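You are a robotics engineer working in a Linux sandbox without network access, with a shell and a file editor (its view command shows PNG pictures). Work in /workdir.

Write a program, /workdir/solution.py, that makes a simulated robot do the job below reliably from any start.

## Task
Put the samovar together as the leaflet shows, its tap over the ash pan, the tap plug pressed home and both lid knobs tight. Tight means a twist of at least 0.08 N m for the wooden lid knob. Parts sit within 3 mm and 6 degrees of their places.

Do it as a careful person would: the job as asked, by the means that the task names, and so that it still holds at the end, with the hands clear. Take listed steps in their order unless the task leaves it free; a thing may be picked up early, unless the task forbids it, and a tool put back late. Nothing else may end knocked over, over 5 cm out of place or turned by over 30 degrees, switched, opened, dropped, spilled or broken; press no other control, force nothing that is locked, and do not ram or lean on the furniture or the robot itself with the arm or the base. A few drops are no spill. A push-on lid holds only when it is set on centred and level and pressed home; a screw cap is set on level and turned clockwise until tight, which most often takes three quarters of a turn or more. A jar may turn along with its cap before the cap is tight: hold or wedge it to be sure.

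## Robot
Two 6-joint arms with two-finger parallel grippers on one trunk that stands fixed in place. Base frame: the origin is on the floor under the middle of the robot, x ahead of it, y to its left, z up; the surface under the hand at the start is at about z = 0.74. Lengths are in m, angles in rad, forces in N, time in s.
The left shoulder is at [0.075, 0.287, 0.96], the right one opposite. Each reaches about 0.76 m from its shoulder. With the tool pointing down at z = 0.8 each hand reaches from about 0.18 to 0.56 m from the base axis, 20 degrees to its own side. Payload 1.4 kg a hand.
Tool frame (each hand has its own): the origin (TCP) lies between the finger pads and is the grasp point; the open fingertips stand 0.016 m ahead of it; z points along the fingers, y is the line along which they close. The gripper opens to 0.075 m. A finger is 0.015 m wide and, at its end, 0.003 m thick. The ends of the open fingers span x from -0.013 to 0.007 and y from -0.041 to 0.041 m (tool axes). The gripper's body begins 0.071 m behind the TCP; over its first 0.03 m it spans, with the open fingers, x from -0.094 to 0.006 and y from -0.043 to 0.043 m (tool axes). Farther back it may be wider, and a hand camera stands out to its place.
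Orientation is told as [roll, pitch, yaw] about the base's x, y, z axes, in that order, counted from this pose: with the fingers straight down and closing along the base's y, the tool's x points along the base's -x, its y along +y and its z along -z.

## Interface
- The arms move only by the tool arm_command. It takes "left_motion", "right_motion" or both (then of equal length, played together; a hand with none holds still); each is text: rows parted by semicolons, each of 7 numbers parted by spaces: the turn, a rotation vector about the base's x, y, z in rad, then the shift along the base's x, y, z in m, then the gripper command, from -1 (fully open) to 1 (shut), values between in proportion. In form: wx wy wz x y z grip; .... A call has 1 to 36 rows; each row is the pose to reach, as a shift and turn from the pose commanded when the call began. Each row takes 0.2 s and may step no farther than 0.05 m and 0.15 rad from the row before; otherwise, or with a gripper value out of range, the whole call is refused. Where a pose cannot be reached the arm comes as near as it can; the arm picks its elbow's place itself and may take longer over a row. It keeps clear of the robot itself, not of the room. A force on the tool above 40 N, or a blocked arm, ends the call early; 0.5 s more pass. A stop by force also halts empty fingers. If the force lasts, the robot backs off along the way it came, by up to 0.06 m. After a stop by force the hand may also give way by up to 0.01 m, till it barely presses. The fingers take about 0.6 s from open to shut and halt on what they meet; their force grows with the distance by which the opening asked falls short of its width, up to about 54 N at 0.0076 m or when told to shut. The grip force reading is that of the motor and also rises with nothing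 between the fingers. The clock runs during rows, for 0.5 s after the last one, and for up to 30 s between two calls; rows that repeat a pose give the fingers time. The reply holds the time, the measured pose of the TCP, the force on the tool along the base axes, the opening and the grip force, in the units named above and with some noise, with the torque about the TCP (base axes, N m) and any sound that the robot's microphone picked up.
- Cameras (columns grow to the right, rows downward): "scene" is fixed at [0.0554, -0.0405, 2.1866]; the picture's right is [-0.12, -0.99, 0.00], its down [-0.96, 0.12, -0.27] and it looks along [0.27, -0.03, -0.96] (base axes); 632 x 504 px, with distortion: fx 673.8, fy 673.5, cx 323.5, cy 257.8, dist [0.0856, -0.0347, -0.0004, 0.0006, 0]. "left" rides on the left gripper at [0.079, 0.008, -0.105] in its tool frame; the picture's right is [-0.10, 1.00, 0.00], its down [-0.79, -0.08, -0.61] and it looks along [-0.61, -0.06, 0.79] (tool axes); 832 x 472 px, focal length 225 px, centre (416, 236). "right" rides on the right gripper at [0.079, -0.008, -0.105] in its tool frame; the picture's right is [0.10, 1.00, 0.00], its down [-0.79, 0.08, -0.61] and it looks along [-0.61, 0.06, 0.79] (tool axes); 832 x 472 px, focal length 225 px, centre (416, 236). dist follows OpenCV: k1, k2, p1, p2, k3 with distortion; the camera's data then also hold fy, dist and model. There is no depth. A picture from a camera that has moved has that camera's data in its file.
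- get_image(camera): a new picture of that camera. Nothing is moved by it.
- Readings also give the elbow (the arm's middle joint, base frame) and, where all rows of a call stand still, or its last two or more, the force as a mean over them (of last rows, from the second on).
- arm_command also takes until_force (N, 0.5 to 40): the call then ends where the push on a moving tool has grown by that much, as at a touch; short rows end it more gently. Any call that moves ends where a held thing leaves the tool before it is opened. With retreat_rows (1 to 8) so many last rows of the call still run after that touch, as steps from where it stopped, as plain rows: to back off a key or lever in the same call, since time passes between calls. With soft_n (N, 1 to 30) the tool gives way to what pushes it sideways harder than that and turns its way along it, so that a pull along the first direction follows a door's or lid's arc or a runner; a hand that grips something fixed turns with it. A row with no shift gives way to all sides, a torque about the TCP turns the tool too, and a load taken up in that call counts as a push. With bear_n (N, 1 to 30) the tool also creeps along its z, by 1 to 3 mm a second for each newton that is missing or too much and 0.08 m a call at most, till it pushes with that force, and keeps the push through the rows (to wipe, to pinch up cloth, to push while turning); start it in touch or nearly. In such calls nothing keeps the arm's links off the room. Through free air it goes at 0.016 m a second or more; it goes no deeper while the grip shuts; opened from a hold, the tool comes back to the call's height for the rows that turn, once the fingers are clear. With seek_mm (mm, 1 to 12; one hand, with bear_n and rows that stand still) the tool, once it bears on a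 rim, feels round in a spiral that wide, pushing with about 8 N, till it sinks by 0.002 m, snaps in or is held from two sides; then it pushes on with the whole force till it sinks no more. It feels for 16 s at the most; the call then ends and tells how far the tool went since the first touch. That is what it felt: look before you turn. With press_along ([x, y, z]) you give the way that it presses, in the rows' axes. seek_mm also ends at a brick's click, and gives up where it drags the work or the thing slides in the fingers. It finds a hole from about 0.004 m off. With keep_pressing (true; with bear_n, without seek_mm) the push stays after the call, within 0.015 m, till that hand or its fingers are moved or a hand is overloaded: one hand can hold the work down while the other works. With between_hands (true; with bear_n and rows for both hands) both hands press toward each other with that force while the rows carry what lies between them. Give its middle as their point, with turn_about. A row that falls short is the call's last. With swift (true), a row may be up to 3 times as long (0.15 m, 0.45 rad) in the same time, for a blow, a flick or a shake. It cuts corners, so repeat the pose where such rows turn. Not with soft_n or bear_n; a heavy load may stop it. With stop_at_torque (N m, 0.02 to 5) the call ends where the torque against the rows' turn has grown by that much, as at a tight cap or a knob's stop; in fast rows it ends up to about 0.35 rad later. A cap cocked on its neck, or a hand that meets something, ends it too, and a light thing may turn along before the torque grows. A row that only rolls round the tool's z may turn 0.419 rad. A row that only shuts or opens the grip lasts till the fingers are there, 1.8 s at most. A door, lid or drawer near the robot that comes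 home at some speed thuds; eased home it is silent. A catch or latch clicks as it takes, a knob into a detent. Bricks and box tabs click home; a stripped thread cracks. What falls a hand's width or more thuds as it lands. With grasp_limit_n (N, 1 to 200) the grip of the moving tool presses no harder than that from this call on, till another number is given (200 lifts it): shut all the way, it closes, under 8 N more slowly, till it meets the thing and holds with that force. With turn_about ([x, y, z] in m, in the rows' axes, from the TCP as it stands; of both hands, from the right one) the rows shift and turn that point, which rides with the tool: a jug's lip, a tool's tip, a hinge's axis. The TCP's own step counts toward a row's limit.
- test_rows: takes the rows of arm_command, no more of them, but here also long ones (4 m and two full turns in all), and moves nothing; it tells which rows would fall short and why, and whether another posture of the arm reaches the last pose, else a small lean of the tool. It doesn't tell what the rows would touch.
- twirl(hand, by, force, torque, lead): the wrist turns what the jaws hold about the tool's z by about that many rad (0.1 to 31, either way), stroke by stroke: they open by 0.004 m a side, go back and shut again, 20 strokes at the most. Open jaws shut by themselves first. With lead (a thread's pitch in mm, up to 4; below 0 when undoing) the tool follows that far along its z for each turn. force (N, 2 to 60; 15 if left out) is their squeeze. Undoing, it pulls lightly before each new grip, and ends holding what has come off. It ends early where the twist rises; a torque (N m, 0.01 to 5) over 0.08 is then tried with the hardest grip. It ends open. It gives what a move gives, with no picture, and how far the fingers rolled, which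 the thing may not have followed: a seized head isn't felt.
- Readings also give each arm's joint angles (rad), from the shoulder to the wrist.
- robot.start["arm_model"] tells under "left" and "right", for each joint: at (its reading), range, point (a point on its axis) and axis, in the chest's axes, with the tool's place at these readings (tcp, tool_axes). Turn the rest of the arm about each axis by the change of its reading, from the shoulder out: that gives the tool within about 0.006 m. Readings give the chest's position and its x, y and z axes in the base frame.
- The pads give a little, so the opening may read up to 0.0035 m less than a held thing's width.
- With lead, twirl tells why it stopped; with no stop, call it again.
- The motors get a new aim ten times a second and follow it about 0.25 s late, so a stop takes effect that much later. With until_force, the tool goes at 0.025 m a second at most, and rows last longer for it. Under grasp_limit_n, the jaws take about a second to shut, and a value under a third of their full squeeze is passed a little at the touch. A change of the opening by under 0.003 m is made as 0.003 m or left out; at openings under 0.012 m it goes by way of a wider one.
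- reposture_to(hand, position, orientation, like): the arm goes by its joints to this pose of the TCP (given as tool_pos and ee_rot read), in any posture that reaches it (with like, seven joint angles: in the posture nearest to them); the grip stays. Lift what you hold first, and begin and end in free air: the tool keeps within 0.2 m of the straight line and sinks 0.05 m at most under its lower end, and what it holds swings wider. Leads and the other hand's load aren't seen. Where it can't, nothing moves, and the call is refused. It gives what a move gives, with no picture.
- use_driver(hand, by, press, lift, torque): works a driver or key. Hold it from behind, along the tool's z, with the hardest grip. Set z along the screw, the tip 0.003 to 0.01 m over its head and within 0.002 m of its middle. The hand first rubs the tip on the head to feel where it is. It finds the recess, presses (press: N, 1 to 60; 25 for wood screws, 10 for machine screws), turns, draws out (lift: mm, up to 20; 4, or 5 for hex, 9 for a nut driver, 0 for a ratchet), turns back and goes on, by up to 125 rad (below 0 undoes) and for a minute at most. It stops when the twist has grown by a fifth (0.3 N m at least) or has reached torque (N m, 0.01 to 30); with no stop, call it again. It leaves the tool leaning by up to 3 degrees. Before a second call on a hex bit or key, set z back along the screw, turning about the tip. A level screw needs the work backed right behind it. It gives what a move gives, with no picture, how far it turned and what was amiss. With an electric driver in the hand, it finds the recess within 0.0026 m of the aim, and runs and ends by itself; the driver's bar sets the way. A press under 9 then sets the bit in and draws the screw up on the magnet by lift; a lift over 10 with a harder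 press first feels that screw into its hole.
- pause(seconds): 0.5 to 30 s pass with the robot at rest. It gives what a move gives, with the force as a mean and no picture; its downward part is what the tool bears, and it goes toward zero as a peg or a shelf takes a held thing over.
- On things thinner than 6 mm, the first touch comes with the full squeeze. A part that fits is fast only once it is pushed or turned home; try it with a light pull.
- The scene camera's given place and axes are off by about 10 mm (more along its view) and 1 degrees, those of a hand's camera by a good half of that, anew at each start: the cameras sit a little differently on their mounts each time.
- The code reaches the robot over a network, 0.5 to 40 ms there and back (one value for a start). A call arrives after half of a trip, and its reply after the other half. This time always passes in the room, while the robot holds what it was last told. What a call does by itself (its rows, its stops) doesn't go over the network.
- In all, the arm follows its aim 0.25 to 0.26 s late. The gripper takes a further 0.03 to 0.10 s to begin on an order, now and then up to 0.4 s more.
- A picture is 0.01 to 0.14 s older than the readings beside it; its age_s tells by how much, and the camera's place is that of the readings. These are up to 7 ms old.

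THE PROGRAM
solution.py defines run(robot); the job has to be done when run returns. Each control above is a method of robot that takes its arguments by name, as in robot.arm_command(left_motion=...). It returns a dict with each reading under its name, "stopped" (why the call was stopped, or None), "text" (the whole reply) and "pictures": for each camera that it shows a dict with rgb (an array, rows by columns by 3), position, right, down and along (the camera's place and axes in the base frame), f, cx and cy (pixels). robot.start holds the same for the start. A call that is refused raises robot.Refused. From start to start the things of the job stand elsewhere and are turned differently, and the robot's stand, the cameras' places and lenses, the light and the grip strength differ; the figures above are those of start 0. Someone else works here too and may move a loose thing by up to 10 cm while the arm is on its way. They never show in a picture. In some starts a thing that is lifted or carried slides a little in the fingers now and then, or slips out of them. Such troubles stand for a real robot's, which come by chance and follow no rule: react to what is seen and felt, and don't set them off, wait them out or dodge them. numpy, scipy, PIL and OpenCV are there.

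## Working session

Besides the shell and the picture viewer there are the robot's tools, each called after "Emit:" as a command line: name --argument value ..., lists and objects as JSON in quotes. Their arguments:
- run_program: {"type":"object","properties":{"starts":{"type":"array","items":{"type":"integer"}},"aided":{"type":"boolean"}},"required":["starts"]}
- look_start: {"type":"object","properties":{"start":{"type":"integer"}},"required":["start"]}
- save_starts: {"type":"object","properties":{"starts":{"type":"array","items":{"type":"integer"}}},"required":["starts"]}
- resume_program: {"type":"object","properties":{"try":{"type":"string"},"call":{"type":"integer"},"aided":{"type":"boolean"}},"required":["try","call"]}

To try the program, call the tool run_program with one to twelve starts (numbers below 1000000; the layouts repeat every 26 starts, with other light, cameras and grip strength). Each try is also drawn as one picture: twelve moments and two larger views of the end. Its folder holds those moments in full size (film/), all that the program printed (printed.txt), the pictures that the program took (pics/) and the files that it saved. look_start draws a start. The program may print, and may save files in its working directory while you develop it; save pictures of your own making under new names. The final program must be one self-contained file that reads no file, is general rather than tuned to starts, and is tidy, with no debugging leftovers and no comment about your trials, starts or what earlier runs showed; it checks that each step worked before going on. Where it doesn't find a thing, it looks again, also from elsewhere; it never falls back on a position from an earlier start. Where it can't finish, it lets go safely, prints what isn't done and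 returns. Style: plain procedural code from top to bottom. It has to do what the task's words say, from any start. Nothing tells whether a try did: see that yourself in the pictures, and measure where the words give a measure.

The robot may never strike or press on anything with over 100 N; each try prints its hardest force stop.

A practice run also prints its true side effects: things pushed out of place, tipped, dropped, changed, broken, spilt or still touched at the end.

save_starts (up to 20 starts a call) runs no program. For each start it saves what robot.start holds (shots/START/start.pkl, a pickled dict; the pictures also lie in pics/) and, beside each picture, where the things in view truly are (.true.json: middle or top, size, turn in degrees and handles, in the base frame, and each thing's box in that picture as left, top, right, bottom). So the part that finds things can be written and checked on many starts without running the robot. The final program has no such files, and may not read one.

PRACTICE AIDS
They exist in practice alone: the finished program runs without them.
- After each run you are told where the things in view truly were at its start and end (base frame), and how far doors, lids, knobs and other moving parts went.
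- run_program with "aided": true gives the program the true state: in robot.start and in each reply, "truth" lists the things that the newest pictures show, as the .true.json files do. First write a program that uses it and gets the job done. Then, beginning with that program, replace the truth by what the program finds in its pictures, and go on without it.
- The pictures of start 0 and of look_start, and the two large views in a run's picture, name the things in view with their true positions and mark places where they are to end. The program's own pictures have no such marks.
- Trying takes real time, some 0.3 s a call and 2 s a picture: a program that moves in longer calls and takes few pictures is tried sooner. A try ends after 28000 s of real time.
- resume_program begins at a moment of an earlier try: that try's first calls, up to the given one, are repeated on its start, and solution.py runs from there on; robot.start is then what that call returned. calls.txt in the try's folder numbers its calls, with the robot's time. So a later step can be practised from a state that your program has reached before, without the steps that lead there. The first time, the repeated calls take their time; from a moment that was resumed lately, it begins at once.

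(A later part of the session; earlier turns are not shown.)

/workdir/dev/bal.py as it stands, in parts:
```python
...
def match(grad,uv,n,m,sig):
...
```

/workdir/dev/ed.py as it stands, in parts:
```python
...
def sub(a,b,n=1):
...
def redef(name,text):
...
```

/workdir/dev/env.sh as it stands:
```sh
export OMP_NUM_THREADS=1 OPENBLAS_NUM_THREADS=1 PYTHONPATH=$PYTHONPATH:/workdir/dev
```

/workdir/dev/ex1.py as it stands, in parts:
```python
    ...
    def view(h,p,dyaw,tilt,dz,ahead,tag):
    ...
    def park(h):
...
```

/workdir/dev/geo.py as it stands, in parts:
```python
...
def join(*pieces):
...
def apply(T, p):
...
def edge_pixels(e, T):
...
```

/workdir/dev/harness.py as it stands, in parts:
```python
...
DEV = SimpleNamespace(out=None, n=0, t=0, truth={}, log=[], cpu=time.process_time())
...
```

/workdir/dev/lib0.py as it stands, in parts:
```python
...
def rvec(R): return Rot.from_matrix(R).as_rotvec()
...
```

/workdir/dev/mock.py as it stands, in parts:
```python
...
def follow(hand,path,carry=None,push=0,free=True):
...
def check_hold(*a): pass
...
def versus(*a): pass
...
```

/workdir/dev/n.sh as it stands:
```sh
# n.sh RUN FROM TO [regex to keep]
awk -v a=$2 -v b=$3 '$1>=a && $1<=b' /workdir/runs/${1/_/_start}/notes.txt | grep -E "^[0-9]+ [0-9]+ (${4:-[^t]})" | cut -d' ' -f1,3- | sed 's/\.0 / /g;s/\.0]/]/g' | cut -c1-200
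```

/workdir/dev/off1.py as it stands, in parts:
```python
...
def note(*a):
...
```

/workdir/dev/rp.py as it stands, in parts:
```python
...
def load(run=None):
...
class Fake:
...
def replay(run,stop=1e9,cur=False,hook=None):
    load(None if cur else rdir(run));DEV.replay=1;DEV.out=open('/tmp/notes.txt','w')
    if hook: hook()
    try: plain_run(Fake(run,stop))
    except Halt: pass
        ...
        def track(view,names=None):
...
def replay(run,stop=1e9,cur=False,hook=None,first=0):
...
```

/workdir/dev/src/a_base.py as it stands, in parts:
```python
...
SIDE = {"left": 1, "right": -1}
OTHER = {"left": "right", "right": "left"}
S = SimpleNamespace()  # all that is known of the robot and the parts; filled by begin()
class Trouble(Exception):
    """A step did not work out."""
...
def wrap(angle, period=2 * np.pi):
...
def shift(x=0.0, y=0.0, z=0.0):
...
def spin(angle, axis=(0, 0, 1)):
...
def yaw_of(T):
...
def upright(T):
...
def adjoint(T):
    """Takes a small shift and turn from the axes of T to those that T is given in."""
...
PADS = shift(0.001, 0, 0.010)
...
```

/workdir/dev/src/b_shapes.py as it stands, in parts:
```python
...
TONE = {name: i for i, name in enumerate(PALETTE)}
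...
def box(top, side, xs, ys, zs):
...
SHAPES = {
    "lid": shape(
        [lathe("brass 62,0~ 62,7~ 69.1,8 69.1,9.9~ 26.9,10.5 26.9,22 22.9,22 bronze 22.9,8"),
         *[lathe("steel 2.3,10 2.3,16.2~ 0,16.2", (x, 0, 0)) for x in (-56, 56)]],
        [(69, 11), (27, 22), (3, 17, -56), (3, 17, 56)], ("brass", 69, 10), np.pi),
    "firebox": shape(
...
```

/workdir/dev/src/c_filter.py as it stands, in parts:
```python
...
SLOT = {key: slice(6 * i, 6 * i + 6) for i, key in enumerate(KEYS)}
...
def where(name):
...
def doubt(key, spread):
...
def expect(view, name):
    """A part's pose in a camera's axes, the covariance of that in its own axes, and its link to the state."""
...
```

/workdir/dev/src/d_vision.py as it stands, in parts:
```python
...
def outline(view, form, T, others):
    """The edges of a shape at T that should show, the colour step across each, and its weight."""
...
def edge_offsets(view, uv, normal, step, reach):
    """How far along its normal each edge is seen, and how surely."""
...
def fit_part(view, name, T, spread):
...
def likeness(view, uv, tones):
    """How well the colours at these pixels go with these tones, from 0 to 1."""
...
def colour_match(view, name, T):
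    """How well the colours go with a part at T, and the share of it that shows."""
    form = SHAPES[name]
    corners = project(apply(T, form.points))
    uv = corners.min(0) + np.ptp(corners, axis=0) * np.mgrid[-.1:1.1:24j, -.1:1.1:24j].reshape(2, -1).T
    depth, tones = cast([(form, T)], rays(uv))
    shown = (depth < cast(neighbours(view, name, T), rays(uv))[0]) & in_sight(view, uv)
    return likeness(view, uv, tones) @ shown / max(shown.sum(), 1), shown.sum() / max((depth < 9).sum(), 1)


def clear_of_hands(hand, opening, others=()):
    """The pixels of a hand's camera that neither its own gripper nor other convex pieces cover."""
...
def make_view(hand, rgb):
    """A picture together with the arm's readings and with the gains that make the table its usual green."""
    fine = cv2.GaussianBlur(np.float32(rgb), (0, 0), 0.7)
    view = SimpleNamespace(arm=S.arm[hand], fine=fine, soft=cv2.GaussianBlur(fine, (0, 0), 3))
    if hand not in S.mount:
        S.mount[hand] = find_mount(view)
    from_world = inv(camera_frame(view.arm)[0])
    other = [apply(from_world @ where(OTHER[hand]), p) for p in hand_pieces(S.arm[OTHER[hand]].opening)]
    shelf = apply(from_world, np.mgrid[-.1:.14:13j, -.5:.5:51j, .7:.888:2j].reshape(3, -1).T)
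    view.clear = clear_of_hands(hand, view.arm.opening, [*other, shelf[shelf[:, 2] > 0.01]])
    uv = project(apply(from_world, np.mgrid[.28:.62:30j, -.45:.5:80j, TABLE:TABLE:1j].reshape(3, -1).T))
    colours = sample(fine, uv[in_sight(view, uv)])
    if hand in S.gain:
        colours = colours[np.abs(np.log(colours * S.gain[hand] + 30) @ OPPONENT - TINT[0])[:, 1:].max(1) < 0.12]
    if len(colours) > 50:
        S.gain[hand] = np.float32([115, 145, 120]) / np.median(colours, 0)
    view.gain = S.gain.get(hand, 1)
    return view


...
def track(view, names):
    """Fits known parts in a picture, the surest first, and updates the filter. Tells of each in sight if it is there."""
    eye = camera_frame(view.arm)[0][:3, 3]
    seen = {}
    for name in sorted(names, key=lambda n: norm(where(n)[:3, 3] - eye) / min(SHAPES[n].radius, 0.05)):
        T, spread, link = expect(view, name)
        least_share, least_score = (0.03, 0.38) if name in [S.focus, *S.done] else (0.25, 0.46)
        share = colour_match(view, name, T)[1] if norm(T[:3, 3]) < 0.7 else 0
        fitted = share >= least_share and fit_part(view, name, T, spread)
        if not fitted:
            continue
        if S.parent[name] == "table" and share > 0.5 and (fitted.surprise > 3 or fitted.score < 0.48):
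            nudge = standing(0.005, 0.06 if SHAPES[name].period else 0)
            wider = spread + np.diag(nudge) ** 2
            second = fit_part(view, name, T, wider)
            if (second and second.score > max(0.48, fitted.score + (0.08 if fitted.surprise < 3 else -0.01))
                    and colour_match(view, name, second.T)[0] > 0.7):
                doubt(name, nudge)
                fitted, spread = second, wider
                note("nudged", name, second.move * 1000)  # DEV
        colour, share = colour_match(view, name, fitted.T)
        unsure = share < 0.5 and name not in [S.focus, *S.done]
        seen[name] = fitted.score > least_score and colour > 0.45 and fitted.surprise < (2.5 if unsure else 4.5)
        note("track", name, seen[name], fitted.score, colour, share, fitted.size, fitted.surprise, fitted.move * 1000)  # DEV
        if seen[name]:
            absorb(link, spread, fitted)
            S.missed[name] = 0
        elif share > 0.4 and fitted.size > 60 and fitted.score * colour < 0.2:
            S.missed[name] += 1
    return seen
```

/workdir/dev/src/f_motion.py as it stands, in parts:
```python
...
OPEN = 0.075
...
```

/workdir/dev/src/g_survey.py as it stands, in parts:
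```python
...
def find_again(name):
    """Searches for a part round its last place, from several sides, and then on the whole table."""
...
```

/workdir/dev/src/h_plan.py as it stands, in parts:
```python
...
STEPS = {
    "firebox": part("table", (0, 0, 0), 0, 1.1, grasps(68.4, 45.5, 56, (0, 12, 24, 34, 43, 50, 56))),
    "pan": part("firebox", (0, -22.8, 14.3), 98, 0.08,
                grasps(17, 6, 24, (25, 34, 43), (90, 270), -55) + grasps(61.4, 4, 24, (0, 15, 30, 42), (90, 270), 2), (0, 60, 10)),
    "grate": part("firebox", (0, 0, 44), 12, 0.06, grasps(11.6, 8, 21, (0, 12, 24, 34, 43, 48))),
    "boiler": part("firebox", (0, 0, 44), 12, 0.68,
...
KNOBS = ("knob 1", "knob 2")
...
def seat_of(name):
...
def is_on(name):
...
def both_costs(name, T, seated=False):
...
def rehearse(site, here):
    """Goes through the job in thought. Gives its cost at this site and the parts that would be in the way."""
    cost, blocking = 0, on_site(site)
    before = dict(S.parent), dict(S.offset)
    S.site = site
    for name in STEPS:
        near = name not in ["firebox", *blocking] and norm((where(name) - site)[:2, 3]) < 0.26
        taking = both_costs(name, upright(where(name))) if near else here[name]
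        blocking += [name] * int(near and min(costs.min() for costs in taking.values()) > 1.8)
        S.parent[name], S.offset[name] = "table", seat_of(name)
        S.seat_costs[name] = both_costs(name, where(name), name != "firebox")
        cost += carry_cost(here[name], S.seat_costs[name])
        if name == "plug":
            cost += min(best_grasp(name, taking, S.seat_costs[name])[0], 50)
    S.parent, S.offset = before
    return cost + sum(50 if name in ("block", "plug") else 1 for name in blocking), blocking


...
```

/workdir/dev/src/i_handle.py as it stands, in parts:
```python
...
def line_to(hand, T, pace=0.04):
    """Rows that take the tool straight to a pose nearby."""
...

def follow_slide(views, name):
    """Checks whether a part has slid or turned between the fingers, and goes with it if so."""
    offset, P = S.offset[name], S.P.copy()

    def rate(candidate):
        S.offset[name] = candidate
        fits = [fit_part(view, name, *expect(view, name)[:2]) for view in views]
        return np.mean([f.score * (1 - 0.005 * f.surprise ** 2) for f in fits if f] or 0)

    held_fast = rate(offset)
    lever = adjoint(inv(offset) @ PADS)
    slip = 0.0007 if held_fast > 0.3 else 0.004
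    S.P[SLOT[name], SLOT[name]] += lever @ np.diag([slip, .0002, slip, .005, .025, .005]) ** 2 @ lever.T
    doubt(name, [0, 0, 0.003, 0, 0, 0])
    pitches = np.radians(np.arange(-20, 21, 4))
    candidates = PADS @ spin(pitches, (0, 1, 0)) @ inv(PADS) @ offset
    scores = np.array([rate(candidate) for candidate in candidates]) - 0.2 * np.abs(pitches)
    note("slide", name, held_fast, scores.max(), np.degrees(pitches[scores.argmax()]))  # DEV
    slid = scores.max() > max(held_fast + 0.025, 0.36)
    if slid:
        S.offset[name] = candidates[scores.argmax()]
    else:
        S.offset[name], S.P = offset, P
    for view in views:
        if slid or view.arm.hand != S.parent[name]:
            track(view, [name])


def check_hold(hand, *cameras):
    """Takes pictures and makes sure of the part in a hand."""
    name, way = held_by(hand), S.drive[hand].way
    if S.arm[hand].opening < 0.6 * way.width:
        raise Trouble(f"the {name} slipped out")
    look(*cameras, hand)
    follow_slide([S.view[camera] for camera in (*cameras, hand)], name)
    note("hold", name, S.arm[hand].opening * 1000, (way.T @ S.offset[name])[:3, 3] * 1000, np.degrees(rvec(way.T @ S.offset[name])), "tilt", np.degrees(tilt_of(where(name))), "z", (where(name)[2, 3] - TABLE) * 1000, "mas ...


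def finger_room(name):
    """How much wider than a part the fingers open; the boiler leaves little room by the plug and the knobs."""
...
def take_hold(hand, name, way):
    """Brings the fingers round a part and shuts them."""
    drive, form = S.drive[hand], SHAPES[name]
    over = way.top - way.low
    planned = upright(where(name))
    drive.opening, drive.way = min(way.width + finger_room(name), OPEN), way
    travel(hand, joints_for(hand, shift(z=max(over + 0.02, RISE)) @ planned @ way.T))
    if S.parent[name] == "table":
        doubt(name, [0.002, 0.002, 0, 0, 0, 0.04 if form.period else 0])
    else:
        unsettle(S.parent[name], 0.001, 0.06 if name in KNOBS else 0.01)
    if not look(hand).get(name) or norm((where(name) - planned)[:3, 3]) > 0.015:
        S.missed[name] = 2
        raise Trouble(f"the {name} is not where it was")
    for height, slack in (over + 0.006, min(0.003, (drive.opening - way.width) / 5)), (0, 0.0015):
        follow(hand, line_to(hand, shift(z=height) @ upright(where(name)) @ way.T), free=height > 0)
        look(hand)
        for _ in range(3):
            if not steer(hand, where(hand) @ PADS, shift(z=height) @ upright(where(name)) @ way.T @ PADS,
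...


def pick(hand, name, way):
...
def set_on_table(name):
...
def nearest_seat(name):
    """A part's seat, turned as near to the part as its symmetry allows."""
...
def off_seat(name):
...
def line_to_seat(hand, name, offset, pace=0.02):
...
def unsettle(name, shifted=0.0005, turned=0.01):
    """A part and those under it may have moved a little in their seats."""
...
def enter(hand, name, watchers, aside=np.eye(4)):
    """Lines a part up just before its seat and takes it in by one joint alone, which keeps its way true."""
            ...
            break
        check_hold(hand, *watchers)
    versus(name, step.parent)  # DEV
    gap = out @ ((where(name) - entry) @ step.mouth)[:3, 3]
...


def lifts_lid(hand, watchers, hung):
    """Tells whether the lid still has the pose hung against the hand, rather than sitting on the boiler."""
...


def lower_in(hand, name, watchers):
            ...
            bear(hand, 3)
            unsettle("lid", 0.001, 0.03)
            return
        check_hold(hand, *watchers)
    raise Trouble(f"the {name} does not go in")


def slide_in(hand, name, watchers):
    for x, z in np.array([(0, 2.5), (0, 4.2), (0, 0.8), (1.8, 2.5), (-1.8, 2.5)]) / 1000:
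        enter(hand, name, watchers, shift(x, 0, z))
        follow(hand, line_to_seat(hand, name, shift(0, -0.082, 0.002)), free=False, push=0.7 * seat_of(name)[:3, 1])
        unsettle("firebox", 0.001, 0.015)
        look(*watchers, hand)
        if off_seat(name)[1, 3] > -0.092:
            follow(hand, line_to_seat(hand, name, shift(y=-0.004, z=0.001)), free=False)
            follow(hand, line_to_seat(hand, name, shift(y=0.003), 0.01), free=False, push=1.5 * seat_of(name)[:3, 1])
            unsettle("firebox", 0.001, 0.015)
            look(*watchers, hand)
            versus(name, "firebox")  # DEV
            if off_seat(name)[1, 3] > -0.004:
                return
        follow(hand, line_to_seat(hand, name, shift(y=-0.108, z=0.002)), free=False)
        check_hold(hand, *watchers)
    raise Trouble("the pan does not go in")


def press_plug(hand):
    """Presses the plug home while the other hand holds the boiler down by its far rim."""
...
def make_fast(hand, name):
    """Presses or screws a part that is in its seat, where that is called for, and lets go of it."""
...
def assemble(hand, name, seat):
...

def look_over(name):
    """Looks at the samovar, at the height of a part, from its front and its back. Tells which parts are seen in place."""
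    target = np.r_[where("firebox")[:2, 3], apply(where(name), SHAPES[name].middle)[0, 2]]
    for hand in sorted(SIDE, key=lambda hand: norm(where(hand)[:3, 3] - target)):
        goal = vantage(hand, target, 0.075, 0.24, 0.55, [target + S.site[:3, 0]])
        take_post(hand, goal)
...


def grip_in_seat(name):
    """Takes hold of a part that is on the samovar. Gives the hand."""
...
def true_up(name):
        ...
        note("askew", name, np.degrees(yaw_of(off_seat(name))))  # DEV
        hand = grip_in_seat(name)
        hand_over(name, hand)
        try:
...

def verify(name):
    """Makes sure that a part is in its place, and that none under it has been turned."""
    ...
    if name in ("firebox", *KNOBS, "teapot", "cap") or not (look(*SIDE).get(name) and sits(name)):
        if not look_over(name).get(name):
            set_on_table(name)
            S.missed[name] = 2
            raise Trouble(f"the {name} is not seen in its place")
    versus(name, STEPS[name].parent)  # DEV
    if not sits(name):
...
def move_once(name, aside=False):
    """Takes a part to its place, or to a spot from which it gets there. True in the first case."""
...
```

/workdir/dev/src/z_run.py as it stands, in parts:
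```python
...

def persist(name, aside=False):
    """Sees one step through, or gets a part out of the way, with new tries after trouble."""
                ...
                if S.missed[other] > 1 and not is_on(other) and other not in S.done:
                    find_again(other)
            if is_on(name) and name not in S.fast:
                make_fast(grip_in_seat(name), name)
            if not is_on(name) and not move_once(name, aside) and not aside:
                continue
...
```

View /tmp/a.png

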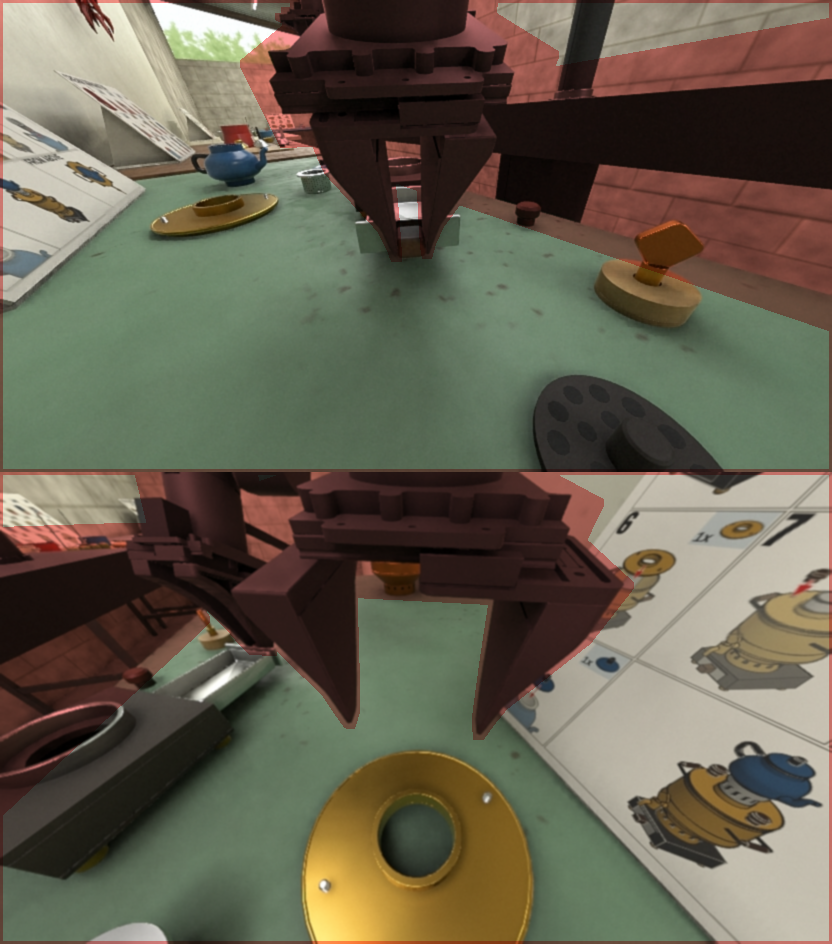

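```bash
cd /workdir/dev; . env.sh; cat ed.py; cat > /tmp/ps.py <<'X'
import glob,re,numpy as np,sys,collections
PAR={'pan':'firebox','grate':'firebox','boiler':'firebox','plug':'boiler','lid':'boiler','knob 1':'lid','knob 2':'lid','crown':'boiler','teapot':'crown','strainer':'teapot','cap':'teapot'}
R=collections.defaultdict(list);W=collections.defaultdict(list)
for f in sorted(glob.glob('/workdir/runs/0%s_*/notes.txt'%sys.argv[1])):
    name=None;on=0
    for l in open(f):
        w=l.split()
        if len(w)<3: continue
        if w[2]=='CHECKPOINT': name=' '.join(w[3:]);on=0
        if w[2]=='vantage' and name in PAR and not on: on=1;c=[0,0];s=[]
        if on==1 and w[2]=='track':
            m=re.match(r'\S+ \S+ track (.*?) (True|False) (\S+)',l)
            if m[1]==PAR[name]: c[m[2]=='False']+=1
            if m[1]==name: s.append(float(m[3]))
        if on==1 and w[2]=='entered': on=2;R[name].append('%d/%d'%(c[0],sum(c)));W[name].append('%.2f'%np.median(s or 0))
for n in R: print(n,*R[n],'|',*W[n])
X
python /tmp/ps.py '2[68]'
cat > /tmp/g3.py <<'X'
exec(open('rp.py').read())
V=[]
def hook():
    global look
    l0=look
    def look(*h):
        s=l0(*h)
        if s.get('pan') and S.parent['pan']=='table':
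            for k in h: V.append((DEV.n,S.view[k],expect(S.view[k],'pan')[0]))
        return s
for run,a,b in ('027_2',30,129),('027_1',30,110),('023_14',30,200):
    try: replay(run,b,False,hook,first=a)
    except Exception as e: print(run,e)
load();DEV.out=open('/tmp/notes.txt','w')
zs=np.arange(1,6.1,.5)
for n,v,T in V:
    if norm(T[:3,3])>.3: continue
    v.clear=np.where(v.clear>0,255,0).astype('u1');out=[]
    for z in zs:
        fl=box("steel","grey",(-27.8,27.8),(-33.6,57.9),(1,z));e=fl.edges[fl.edges[:,2]>z/1000-1e-5]
        form=SimpleNamespace(edges=e,cones=SHAPES['pan'].cones,solids=SHAPES['pan'].solids[1:]+fl.solids)
        ed,st,w=outline(v,form,T,[]);uv,nr,_=edge_pixels(ed,T);o,s=edge_offsets(v,uv,nr,st,.7);out.append(s@w/max(w.sum(),1))
    if w.sum()>30: print(n,int(w.sum()),(np.array(out)*100).astype(int))
X
python /tmp/g3.py
```

```text
import glob
def sub(a,b,n=1):
    hits=[f for f in sorted(glob.glob('/workdir/dev/src/*.py'))+['/workdir/dev/harness.py'] if a in open(f).read()]
    tot=sum(open(f).read().count(a) for f in hits);assert tot==n or (n==0 and tot),(tot,a)
    for f in hits: s=open(f).read();open(f,'w').write(s.replace(a,b))
def redef(name,text):
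    import re
    for f in sorted(glob.glob('/workdir/dev/src/*.py')):
        s=open(f).read();m=re.search(r'^def %s\(.*?(?=^\S|\Z)'%name,s,re.S|re.M)
        if m: open(f,'w').write(s[:m.start()]+(text.strip('\n')+'\n\n\n' if text.strip() else '')+s[m.end():]);return
    raise KeyError(name)
grate 16/16 6/6 12/12 6/6 6/6 6/6 0/6 | 0.56 0.59 0.52 0.56 0.55 0.56 0.63
boiler 14/14 3/3 16/16 6/6 5/5 7/7 | 0.54 0.55 0.50 0.56 0.56 0.39
plug 14/14 8/8 15/16 6/6 6/6 16/16 | 0.69 0.62 0.43 0.63 0.59 0.62
lid 15/16 6/6 15/15 8/12 8/8 14/14 | 0.53 0.56 0.53 0.53 0.64 0.58
knob 1 6/14 3/6 8/16 3/6 8/8 5/6 | 0.56 0.65 0.57 0.42 0.70 0.64
knob 2 16/16 13/16 6/16 6/6 6/6 5/10 | 0.59 0.60 0.61 0.59 0.51 0.60
crown 6/6 3/5 6/6 8/8 6/6 6/6 | 0.10 0.50 0.50 0.45 0.47 0.51
teapot 1/16 1/10 1/6 1/8 1/6 | 0.57 0.58 0.60 0.59 0.59
strainer 6/6 15/16 6/6 8/8 10/10 | 0.42 0.42 0.38 0.39 0.45
cap 14/14 8/8 6/6 12/12 6/6 | 0.58 0.59 0.60 0.59 0.58
pan 6/6 10/16 8/8 2/5 | 0.54 0.53 0.41 0.23
gauge [-17.4 3.0 11.3] median 2.0 teapot(6mm 1deg) missing []
Trying again, since the pan is not where it was.
gauge [-4.1 -2.1 -0.2] median 2.1 teapot(7mm 0deg) boiler(4mm 0deg) missing []
Trying again, since the pan is not where it was.
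gauge [-9.2 0.2 2.2] median 1.0 teapot(6mm 0deg) missing []
the pan does not go in
the pan does not go inTraceback (most recent call last):
  File "/tmp/g3.py", line 20, in <module>
    fl=box("steel","grey",(-27.8,27.8),(-33.6,57.9),(1,z));e=fl.edges[fl.edges[:,2]>z/1000-1e-5]
  File "<string>", line 223, in box
  File "<string>", line 209, in solid
  File "scipy/spatial/_qhull.pyx", line 2492, in scipy.spatial._qhull.ConvexHull.__init__
  File "scipy/spatial/_qhull.pyx", line 356, in scipy.spatial._qhull._Qhull.__init__
scipy.spatial._qhull.QhullError: QH6154 Qhull precision error: Initial simplex is flat (facet 1 is coplanar with the interior point)

While executing:  | qhull i Qt
Options selected for Qhull 2020.2.r 2020/08/31:
  run-id 1241672934  incidence  Qtriangulate  _pre-merge  _zero-centrum
  _max-width 0.091  Error-roundoff 7.1e-17  _one-merge 5e-16
  _near-inside 2.5e-15  Visible-distance 1.4e-16  U-max-coplanar 1.4e-16
  Width-outside 2.8e-16  _wide-facet 8.5e-16  _maxoutside 5.7e-16

precision problems (corrected unless 'Q0' or an error)
      2 degenerate hyperplanes recomputed with gaussian elimination
      2 nearly singular or axis-parallel hyperplanes
      2 zero divisors during back substitute
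      3 zero divisors during gaussian elimination

The input to qhull appears to be less than 3 dimensional, or a
computation has overflowed.

Qhull could not construct a clearly convex simplex from points:
- p1(v4): -0.028 -0.034 0.001
- p2(v3): -0.028 0.058 0.001
- p4(v2): 0.028 -0.034 0.001
- p0(v1): -0.028 -0.034 0.001

The center point is coplanar with a facet, or a vertex is coplanar
with a neighboring facet.  The maximum round off error for
computing distances is 7.1e-17.  The center point, facets and distances
to the center point are as follows:

center point  -0.0139 -0.01073    0.001

facet p2 p4 p0 distance=    0
facet p1 p4 p0 distance= -0.023
facet p1 p2 p0 distance= -0.014
facet p1 p2 p4 distance=    0

These points either have a maximum or minimum x-coordinate, or
they maximize the determinant for k coordinates.  Trial points
are first selected from points that maximize a coordinate.

The min and max coordinates for each dimension are:
  0:   -0.0278    0.0278  difference= 0.0556
  1:   -0.0336    0.0579  difference= 0.0915
  2:     0.001     0.001  difference=    0

If the input should be full dimensional, you have several options that
may determine an initial simplex:
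  - use 'QJ'  to joggle the input and make it full dimensional
  - use 'QbB' to scale the points to the unit cube
  - use 'QR0' to randomly rotate the input for different maximum points
  - use 'Qs'  to search all points for the initial simplex
  - use 'En'  to specify a maximum roundoff error less than 7.1e-17.
  - trace execution with 'T3' to see the determinant for each point.

If the input is lower dimensional:
  - use 'QJ' to joggle the input and make it full dimensional
  - use 'Qbk:0Bk:0' to delete coordinate k from the input.  You should
    pick the coordinate with the least range.  The hull will have the
    correct topology.
  - determine the flat containing the points, rotate the points
    into a coordinate plane, and delete the other coordinates.
  - add one or more points to make the input full dimensional.
```

```bash
cd /workdir/dev; . env.sh; sed -i 's/(-33.6,57.9),(1,z))/(-33.6,57.9),(0,z))/' /tmp/g3.py; python /tmp/g3.py 2>&1 | grep -E '^[0-9]' | head -30; ./n.sh 028_14 0 900 'track crown' | tail -22 | cut -c1-70
```

```text
37 268 [32 27 24 20 15 12 12 12  9 10 12]
39 275 [37 34 28 24 17 13 15 16 13 15 15]
41 289 [34 38 35 29 28 20 22 26 26 29 26]
46 251 [30 31 28 24 23 16 16 22 22 24 22]
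57 271 [32 32 33 35 35 36 36 34 32 31 26]
120 69 [38 40 26 23 19 11 11 14 23 39 50]
122 61 [35 27 25 17 14 13  9  8 15 33 45]
124 55 [28 24 19 14 11  9 10 10 30 47 51]
28 254 [34 36 40 43 46 48 49 48 46 43 37]
30 259 [31 31 34 37 40 43 45 44 43 40 32]
32 273 [29 30 31 32 35 40 44 45 43 38 31]
34 239 [30 32 34 38 43 47 50 49 46 39 32]
45 255 [11 14 19 24 33 40 44 48 47 50 50]
101 84 [16 15 14 13 11  9  9 11 24 38 46]
103 52 [ 6  7  7  7  7  7  8 12 29 50 61]
78 91 [12 10  9  7  9 14 29 38 45 49 49]
80 67 [12  5  4  3  4  9 28 44 56 63 65]
82 66 [21 16 11  9  8  9 19 45 59 71 72]
821 track crown False 0.36 0.06 0.04 37.50 0.98 [0.5 -0.1 -0 -0.2 -0.6
823 track crown False 0.42 0.15 0.49 158.45 0.71 [0.3 0 -0 0.3 -0.1 0]
824 track crown False 0.30 0.11 0.08 45.00 1.17 [0.5 -0.3 -0 -0.5 -0.8
826 track crown False 0.43 0.15 0.49 178.43 0.69 [0.2 0.1 -0 0.5 -0.2 
827 track crown False 0.54 0.04 0.09 62.50 1.14 [0.5 -0.2 -0 -0.2 -0.5
831 track crown False 0.44 0.17 0.49 178.47 0.80 [0.4 0.1 -0.1 0.4 -0 
832 track crown False 0.49 0.02 0.19 84.04 1.35 [0.7 -0.2 -0 -0.2 -1.1
836 track crown False 0.55 0.07 0.12 69.00 0.81 [0.4 -0.2 -0 -0.3 -0.8
837 track crown False 0.43 0.16 0.49 178.47 0.80 [0.3 0.1 -0 0.5 -0.1 
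852 track crown False 0.40 0.10 0.05 40.00 1.08 [0.6 -0.2 0 -0.4 -1 -0
854 track crown True 0.39 0.55 0.08 67.49 0.97 [0.5 -0.1 -0 -0.5 -0.2 
855 track crown False 0.50 0.09 0.06 42.50 0.83 [0.4 -0 0 -0.2 -0.6 -0
857 track crown True 0.43 0.52 0.08 64.72 0.80 [0.3 -0.1 -0 -0.2 0.2 0
858 track crown False 0.55 0.04 0.09 65.00 0.87 [0.4 -0.1 -0 -0.2 -0.9
860 track crown True 0.43 0.57 0.08 66.54 0.49 [0.2 -0 0 -0.1 0 0]
861 track crown False 0.55 0.08 0.12 68.50 0.82 [0.3 -0.1 -0 -0.3 -1.1
865 track crown True 0.42 0.46 0.08 64.05 0.50 [0.2 -0 -0 -0 0 0.1]
866 track crown False 0.57 0.02 0.14 72.50 0.54 [0.3 0.1 -0 -0.2 -0.5 
872 track crown False 0.57 0.03 0.33 112.45 0.59 [0.3 -0.1 -0.1 -0.4 -
873 track crown False 0.59 0.14 0.47 146.14 0.60 [-0 0.1 -0 2.2 0.5 -0
873 track crown False 0.54 0.03 0.33 110.49 0.52 [0.2 -0.1 -0 -0.1 -0.
873 track crown False 0.59 0.13 0.47 147.52 0.56 [0 0.1 -0 1.9 0.4 -0.
```

```bash
cd /workdir/dev; sed -n 1,24p src/b_shapes.py; ./n.sh 028_14 700 760 'hold|slide|versus|entered|TROUBLE|REPLY|vantage|grip|plan|CHECK|find|track strainer' | cut -c1-150 | head -40
```

```text
# ---------------------------------------------------------------- the parts' shapes (mm)

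# Mean and spread of each tone in lightness, redness and yellowness.
PALETTE = {
    "table": (5.04, -.30, .05, .22, .05, .04), "mirror": (4.65, -.24, .05, .30, .09, .05),
    "steel": (5.25, -.07, .00, .35, .06, .06), "grey": (4.75, -.06, .04, .40, .10, .08),
    "iron": (4.40, .00, .05, .25, .08, .06), "black": (4.00, -.04, .01, .30, .14, .11),
    "brass": (4.65, .19, .60, .28, .13, .15), "bronze": (4.15, .28, .55, .30, .20, .16),
    "blue": (4.80, -.52, -.32, .28, .13, .10), "navy": (4.25, -.52, -.33, .30, .15, .12),
    "brown": (4.50, .21, .19, .28, .12, .07), "wood": (4.90, .23, .33, .25, .09, .08)}
TONE = {name: i for i, name in enumerate(PALETTE)}
TINT, TINT_SPREAD = np.hsplit(np.float32(list(PALETTE.values())), 2)


def stations(length):
    count = int(np.clip(length / 0.0013, 1, 28 + length / 0.005))
    return (np.arange(count) + 0.5) / count


def lathe(outline, at=(0, 0, 0), axis=(0, 0, 1)):
    """A turned shape from words: tones and radius,height pairs, with ~ at a soft corner.

    A row of its edges holds a point, the edge's run there, both faces' normals and whether it is sharp.
    """
700 track strainer False 0.03 0.55 1.00 307.69 0.72 [-1.6 0.6 -0.4 0.1 1.1 0.3]
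700 vantage right 0.39 51.39 1.37
702 track strainer False 0.01 0.64 1.00 291.35 0.57 [0.9 1 -0.3 0.8 -0.5 0.2]
702 find strainer [0.3 -0.4] [0.3 -0.4] 0.61 2
702 find strainer [0.7 -0.2] [0.7 -0.2] 0.12 1
702 find strainer [0.2 0.1] [0.2 0.1] 0.02 1
702 plan strainer 0.21 right 48.00 True [31.3 16.1] [-9 14 62 -12 40 55] [61 21 -17 36 -0 2]
704 track strainer True 0.47 0.99 1.00 447.21 1.76 [-0.6 1.2 1.4 5.2 1.1 0.2]
706 track strainer True 0.47 0.98 1.00 446.16 1.94 [-0.2 1.8 1 5 0.1 0.2]
710 track strainer True 0.50 0.97 1.00 442.90 1.29 [-0 1.1 0.7 1.8 -0 0.3]
711 grip strainer 52.00 55.20 56.60
712 track strainer True 0.45 0.96 0.97 370.28 2.11 [-0.5 0.1 0.9 8.6 10.3 0.1]
714 slide strainer 0.42 0.48 8.00
714 track strainer True 0.51 0.78 0.99 352.14 1.53 [-0.2 -0.3 2.3 -6.4 9.1 -0.4]
714 hold strainer 52.00 [-2.6 6 3] [8.3 3.5 -0.3] tilt 8.68 z 39.05 mass 0.02
716 slide strainer 0.49 0.49 0.00
716 hold strainer 52.00 [-2.6 6 3] [8.3 3.5 -0.3] tilt 0.42 z 317.24 mass 0.02
716 vantage left 0.21 16.75 0.45
719 slide strainer 0.34 0.38 0.00
719 track strainer False 0.29 0.30 0.83 291.94 2.35 [0.9 -1.9 -1.8 -55.1 -16.3 -1.5]
719 track strainer True 0.48 0.47 0.99 350.89 1.03 [-0.2 1.1 0.3 -0.1 0.7 -0.2]
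719 hold strainer 52.00 [-2.8 7 3.5] [8.3 3.5 -0.3] tilt 0.44 z 317.45 mass 0.02
722 slide strainer 0.38 0.40 0.00
722 track strainer False 0.27 0.29 0.75 276.28 1.09 [0.2 -0.5 -0.4 2.1 3.9 0.1]
722 hold strainer 52.00 [-2.8 7 3.4] [8.3 3.5 -0.3] tilt 0.41 z 310.92 mass 0.02
725 slide strainer 0.39 0.40 0.00
725 track strainer False 0.27 0.33 0.75 283.35 1.44 [0.4 -0.8 -0.5 1 3.5 -0.1]
725 hold strainer 52.00 [-2.8 7 3.4] [8.3 3.5 -0.3] tilt 0.90 z 306.55 mass 0.02
728 slide strainer 0.36 0.39 0.00
728 track strainer False 0.26 0.32 0.67 234.04 2.66 [-0.4 0.9 4.1 54.7 11.9 1.4]
728 track strainer True 0.52 0.48 0.99 350.56 0.33 [0.1 -0.3 0.2 0.1 -0.5 -0.1]
728 hold strainer 52.00 [-2.8 6.7 3.5] [8.3 3.5 -0.3] tilt 0.13 z 304.83 mass 0.02
728 versus strainer true [-3.5 -7.1 75] yaw 135 tilt 8 mine [0.6 0.9 81.3] [-0.2 -0.1 -45.7]
729 entered [0.1 0.7 30.9]
733 versus strainer true [-8 -13.4 78] yaw 136 tilt 14 mine [-6.7 -13 78.3] [-6.2 0.8 -45.5]
736 slide strainer 0.38 0.40 0.00
736 track strainer False 0.25 0.32 0.77 289.94 1.51 [0.3 -0.8 -0.6 0.9 5.1 -0.1]
736 hold strainer 52.00 [-2.8 6.7 3.5] [8.3 3.5 -0.3] tilt 0.17 z 308.39 mass 0.02
739 slide strainer 0.39 0.40 0.00
739 track strainer False 0.29 0.32 0.74 277.82 1.15 [0.2 -0.4 -0.4 2.9 3.2 0]
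```

```bash
cd /workdir/dev; . env.sh; cat > e1.py <<'X'
from ed import *
sub('''    shelf = apply(from_world, np.mgrid[-.1:.14:13j, -.5:.5:51j, .7:.888:2j].reshape(3, -1).T)
    view.clear = clear_of_hands(hand, view.arm.opening, [*other, shelf[shelf[:, 2] > 0.01]])
''','''    if inv(from_world)[0, 3] < 0.16:
        shelf = apply(from_world, np.mgrid[-.1:.14:13j, -.5:.5:51j, .7:.888:2j].reshape(3, -1).T)
        other.append(shelf[shelf[:, 2] > 0.01])
    view.clear = clear_of_hands(hand, view.arm.opening, other)
''')
sub('''    return likeness(view, uv, tones) @ shown / max(shown.sum(), 1), shown.sum() / max((depth < 9).sum(), 1)
''','''    reflects = (tones == TONE["mirror"]) & (S.parent.get(name, "table") != "table")
    return np.maximum(likeness(view, uv, tones), reflects) @ shown / max(shown.sum(), 1), shown.sum() / max((depth < 9).sum(), 1)
''')
sub('''        least_share, least_score = (0.03, 0.38) if name in [S.focus, *S.done] else (0.25, 0.46)
''','''        least_share, least_score = (0.03, 0.2 if S.parent[name] in SIDE else 0.38) if name in [S.focus, *S.done] else (0.25, 0.46)
''')
redef('follow_slide','''
def loosen(name, slip, pitch):
    """A held part may have slid along the pads and turned between them."""
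    lever = adjoint(inv(S.offset[name]) @ PADS)
    S.P[SLOT[name], SLOT[name]] += lever @ np.diag([slip, slip / 5, slip, pitch / 5, pitch, pitch / 5]) ** 2 @ lever.T


def follow_slide(views, name):
    """Goes with a part that has plainly slid or turned between the fingers. Lesser slides are left to a watching camera."""
    drive = S.drive[S.parent[name]]

    def rate(offset):
        S.offset[name] = offset
        fits = [fit_part(view, name, *expect(view, name)[:2]) for view in views]
        return sum(f.score * (1 - 0.005 * f.surprise ** 2) for f in fits if f)

    for _ in range(3):
        before, held_fast = (S.x.copy(), S.P.copy(), dict(S.offset)), rate(S.offset[name])
        loosen(name, 0.0008 if held_fast > 0.3 * len(views) else 0.004, 0.025)
        doubt(name, [0, 0, 0.003, 0, 0, 0])
        pitches = np.radians(np.arange(-20, 21, 4))
        candidates = PADS @ spin(pitches, (0, 1, 0)) @ inv(PADS) @ S.offset[name]
        S.offset[name] = candidates[np.argmax([rate(candidate) for candidate in candidates] - 0.3 * np.abs(pitches))]
        for view in views:
            track(view, [name])
        T = inv(before[2][name]) @ S.offset[name]; note("slide", name, held_fast, rate(S.offset[name]), drive.margin, T[:3, 3] * 1000, np.degrees(rvec(T)))  # DEV
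        if rate(S.offset[name]) < max(held_fast + drive.margin, 0.33 * len(views)):
            S.x, S.P, S.offset = before
            break
        drive.margin = 0.04
    for view in views[:-1]:
        loosen(name, 0.0002, 0.005 if drive.margin > 0.1 else 0.012)
        track(view, [name])
''')
sub('''    look(*cameras, hand)
    follow_slide(''','''    seen = look(*cameras, hand)
    follow_slide(''')
sub('''"mass", S.drive[hand].mass)  # DEV
''','''"mass", S.drive[hand].mass)  # DEV
    return seen
''')
sub('''    drive.opening, drive.way = min(way.width + finger_room(name), OPEN), way
''','''    drive.opening, drive.way, drive.margin = min(way.width + finger_room(name), OPEN), way, 0.125
''')
sub('''def lifts_lid(''','''def check_firebox(seen):
    if seen.get("firebox") is False and "boiler" not in S.done:
        S.missed["firebox"] = 2
        raise Trouble("the firebox has been moved")


def lifts_lid(''')
sub('''        seen[name] = fitted.score > least_score and colour > 0.45 and fitted.surprise < (2.5 if unsure else 4.5)
''','''        seen[name] = bool(fitted.score > least_score and colour > 0.45 and fitted.surprise < (2.5 if unsure else 4.5))
''')
sub('''            unsettle("lid", 0.001, 0.03)
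            return
        check_hold(hand, *watchers)
''','''            unsettle("lid", 0.001, 0.03)
            return
        S.drive[hand].margin = 0.06
        check_firebox(check_hold(hand, *watchers))
''')
redef('slide_in','''
def slide_in(hand, name, watchers):
    def push_to(y, z, force):
        follow(hand, line_to_seat(hand, name, shift(0, y, z)), free=False, push=force * seat_of(name)[:3, 1])
        unsettle("firebox", 0.002, 0.025)
        check_firebox(look(*watchers, hand))
        versus(name, "firebox")  # DEV
        return off_seat(name)[1, 3] > y - 0.01

    for x, z in np.array([(0, 2.5), (0, 4.2), (0, 0.8), (1.8, 2.5), (-1.8, 2.5)]) / 1000:
        enter(hand, name, watchers, shift(x, 0, z))
        if push_to(-0.082, 0.002, 0.7) and push_to(-0.06, 0.002, 0.7) and push_to(-0.004, 0.001, 0) and push_to(0.003, 0, 1.5):
            if off_seat(name)[1, 3] > -0.004:
                return
        follow(hand, line_to_seat(hand, name, shift(y=-0.108, z=0.002)), free=False)
        S.drive[hand].margin = 0.06
        check_firebox(check_hold(hand, *watchers))
    raise Trouble("the pan does not go in")
''')
sub('''    check_hold(hand, *watchers)
    (slide_in if''','''    check_firebox(check_hold(hand, *watchers))
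    (slide_in if''')
sub('''def persist(name, aside=False):''','''def restore_firebox():
    """Finds the firebox where it has been pushed to, and brings it back if that is far."""
    yaw = yaw_of(where("firebox"))
    find_again("firebox")
    turn = yaw - yaw_of(where("firebox"))
    S.offset["firebox"] = S.offset["firebox"] @ spin(turn - wrap(turn, np.pi / 2))
    while norm(off_seat("firebox")[:3, 3]) > 0.018 or abs(yaw_of(off_seat("firebox"))) > 0.17:
        move_once("firebox")


def persist(name, aside=False):''')
sub('''                    find_again(other)
''','''                    find_again(other)
            if S.missed["firebox"] > 1 and "boiler" not in S.done:
                restore_firebox()
''')
X
python e1.py; sed -n '/^def restore_firebox/,/^def run/p' src/z_run.py | head -5; cat mock.sh; python mock.py 1 | tail -3
```

```text
def restore_firebox():
    """Finds the firebox where it has been pushed to, and brings it back if that is far."""
    yaw = yaw_of(where("firebox"))
    find_again("firebox")
    turn = yaw - yaw_of(where("firebox"))
(python mock.py $(seq 0 2 25) > /tmp/d0.txt 2>&1 & python mock.py $(seq 1 2 25) > /tmp/d1.txt 2>&1; wait); cat /tmp/d0.txt /tmp/d1.txt
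AttributeError: 'NoneType' object has no attribute 'get'

1 [34 16] 180 1 90
```

```bash
cd /workdir/dev; . env.sh; cat > e1.py <<'X'
from ed import *
redef('restore_firebox','''
def restore_firebox():
    """Finds the firebox if it has been pushed off, and brings it back to the site."""
    if S.missed["firebox"] > 1:
        yaw = yaw_of(where("firebox"))
        find_again("firebox")
        turn = yaw - yaw_of(where("firebox"))
        S.offset["firebox"] = S.offset["firebox"] @ spin(turn - wrap(turn, np.pi / 2))
    for _ in range(2):
        if norm(off_seat("firebox")[:3, 3]) > 0.02 or abs(yaw_of(off_seat("firebox"))) > 0.2:
            move_once("firebox")
''')
sub('''            if S.missed["firebox"] > 1 and "boiler" not in S.done:
''','''            if name in ("pan", "grate", "boiler") and "firebox" in S.done and not is_on(name):
''')
X
python e1.py; grep -n "check_hold" mock.py
```

```text
12:def check_hold(*a): pass
```

```bash
cd /workdir/dev; . env.sh; sed -i 's/^def check_hold(\*a): pass/def check_hold(*a): return {}/' mock.py; cat > e1.py <<'X'
from ed import *
redef('grip_in_seat','''
def way_in_seat(name):
    """The hand and the grasp for a part that is on the samovar."""
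    costs = [both_costs(name, T, True) for T in (upright(where(name)), nearest_seat(name))]
    total = np.array([costs[0][hand] + costs[1][hand] for hand in SIDE])
    if total.min() == np.inf:
        raise Trouble(f"no hand can get at the {name}")
    return list(SIDE)[total.min(1).argmin()], STEPS[name].ways[total.min(0).argmin()]


def refit(name):
    """Takes a part that is on the samovar, but not as it should be, and fits it anew."""
    hand, way = way_in_seat(name)
    if name in ("pan", "plug", *KNOBS):
        park(OTHER[hand])
        take_hold(hand, name, way)
        make_fast(hand, name)
    else:
        pick(hand, name, way)
        assemble(hand, name, nearest_seat(name))
''')
sub('''        hand = grip_in_seat(name)
        hand_over''','''        hand, way = way_in_seat(name)
        park(OTHER[hand])
        take_hold(hand, name, way)
        hand_over''')
sub('''def verify(name):''','''def see_in_place(name):
    if not any(look_over(name, side).get(name) for side in (1, -1)):
        set_on_table(name)
        S.missed[name] = 2
        raise Trouble(f"the {name} is not seen in its place")


def verify(name):''')
sub('''        if not look_over(name).get(name):
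            set_on_table(name)
            S.missed[name] = 2
            raise Trouble(f"the {name} is not seen in its place")
''','''        see_in_place(name)
''')
sub('''def look_over(name):
    """Looks at the samovar, at the height of a part, from its front and its back. Tells which parts are seen in place."""
''','''def look_over(name, side=1):
    """Looks at the samovar, at the height of a part, from its front and its back, or else from its sides.

    Tells which parts are seen in place.
    """
''')
sub('''[target + S.site[:3, 0]])''','''[target + S.site[:3, int(side < 0)]])''')
sub('''                make_fast(grip_in_seat(name), name)
''','''                see_in_place(name)
                refit(name)
''')
sub('''    if name == "plug":
        press_plug(hand)
    if name in KNOBS:
        screw''','''    if name == "pan" and off_seat(name)[1, 3] < -0.002:
        follow(hand, line_to(hand, seat_of(name) @ shift(y=0.003) @ S.drive[hand].way.T), free=False, push=1.5 * seat_of(name)[:3, 1])
        doubt(name, [0, 0.005, 0, 0, 0, 0])
    if name == "plug":
        press_plug(hand)
    if name in KNOBS:
        screw''')
X
python e1.py; cat > e1.py <<'X'
from ed import *
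sub('def look_over(name, side=1):','def look_over(name, sideways=False):')
sub('int(side < 0)','int(sideways)')
sub('look_over(name, side).get(name) for side in (1, -1)','look_over(name, sideways).get(name) for sideways in (False, True)')
X
python e1.py; python mock.py 1 | tail -3; cat mock.py | head -40
```

```text
1 [34 16] 180 12 819
"""whole job without vision or physics"""
exec(open('dry.py').read().split('if __name__')[0])
real_follow=follow
def follow(hand,path,carry=None,push=0,free=True):
    q=np.clip(path[-1],LOWEST,HIGHEST)
    if abs(q-path[-1]).max()>.01: OUT.append('limit:%s:%s'%(S.focus,sys._getframe(1).f_code.co_name))
    if sys._getframe(1).f_code.co_name=='screw' and S.turned[S.focus]>25 and not free: q[5]-=.05;S.offset['lid']=S.offset['lid']@spin(-.2);S.offset['boiler']=S.offset['boiler']@spin(-.08)
    S.arm[hand]=SimpleNamespace(**{**vars(S.arm[hand]),'q':q});DEV.n+=1;DEV.t+=.2*len(path)+.5
    return {'text':'snap'}
def set_grip(hand,o): S.drive[hand].opening=min(o,OPEN);S.arm[hand].opening=min(o,OPEN) or S.drive[hand].way.width-.001
def look(*h): return dict.fromkeys(S.parent,True)
def check_hold(*a): return {}
def meets_body(*a): return False
def best_turn(*a): return 0
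def survey(): pass
def compare(): pass
def versus(*a): pass
v0=vantage
def vantage(*a,**k):
    q=v0(*a,**k)
    if q is None: OUT.append('novantage:%s:%s'%(S.focus,sys._getframe(1).f_code.co_name))
    return q
import collections
DEV.last=collections.defaultdict(lambda:[0,0,0])
b0=begin
for s in map(int,sys.argv[1:]):
    OUT=[];DEV.n=DEV.t=DEV.troubles=0;t0=time.time();begin=b0;setup(s);S.view={};hand_over('plug','block');begin=lambda r:None
    try: plain_run(None)
    except Exception: print(traceback.format_exc()[-500:])
    print(s,(S.site[:2,3]*100).round().astype(int),round(np.degrees(yaw_of(S.site)))%360,len(S.done),'%.0f'%DEV.t,*sorted(set(OUT)),flush=True)
```

```bash
cd /workdir/dev; . env.sh; python build.py
```

```text
2105 lines
```

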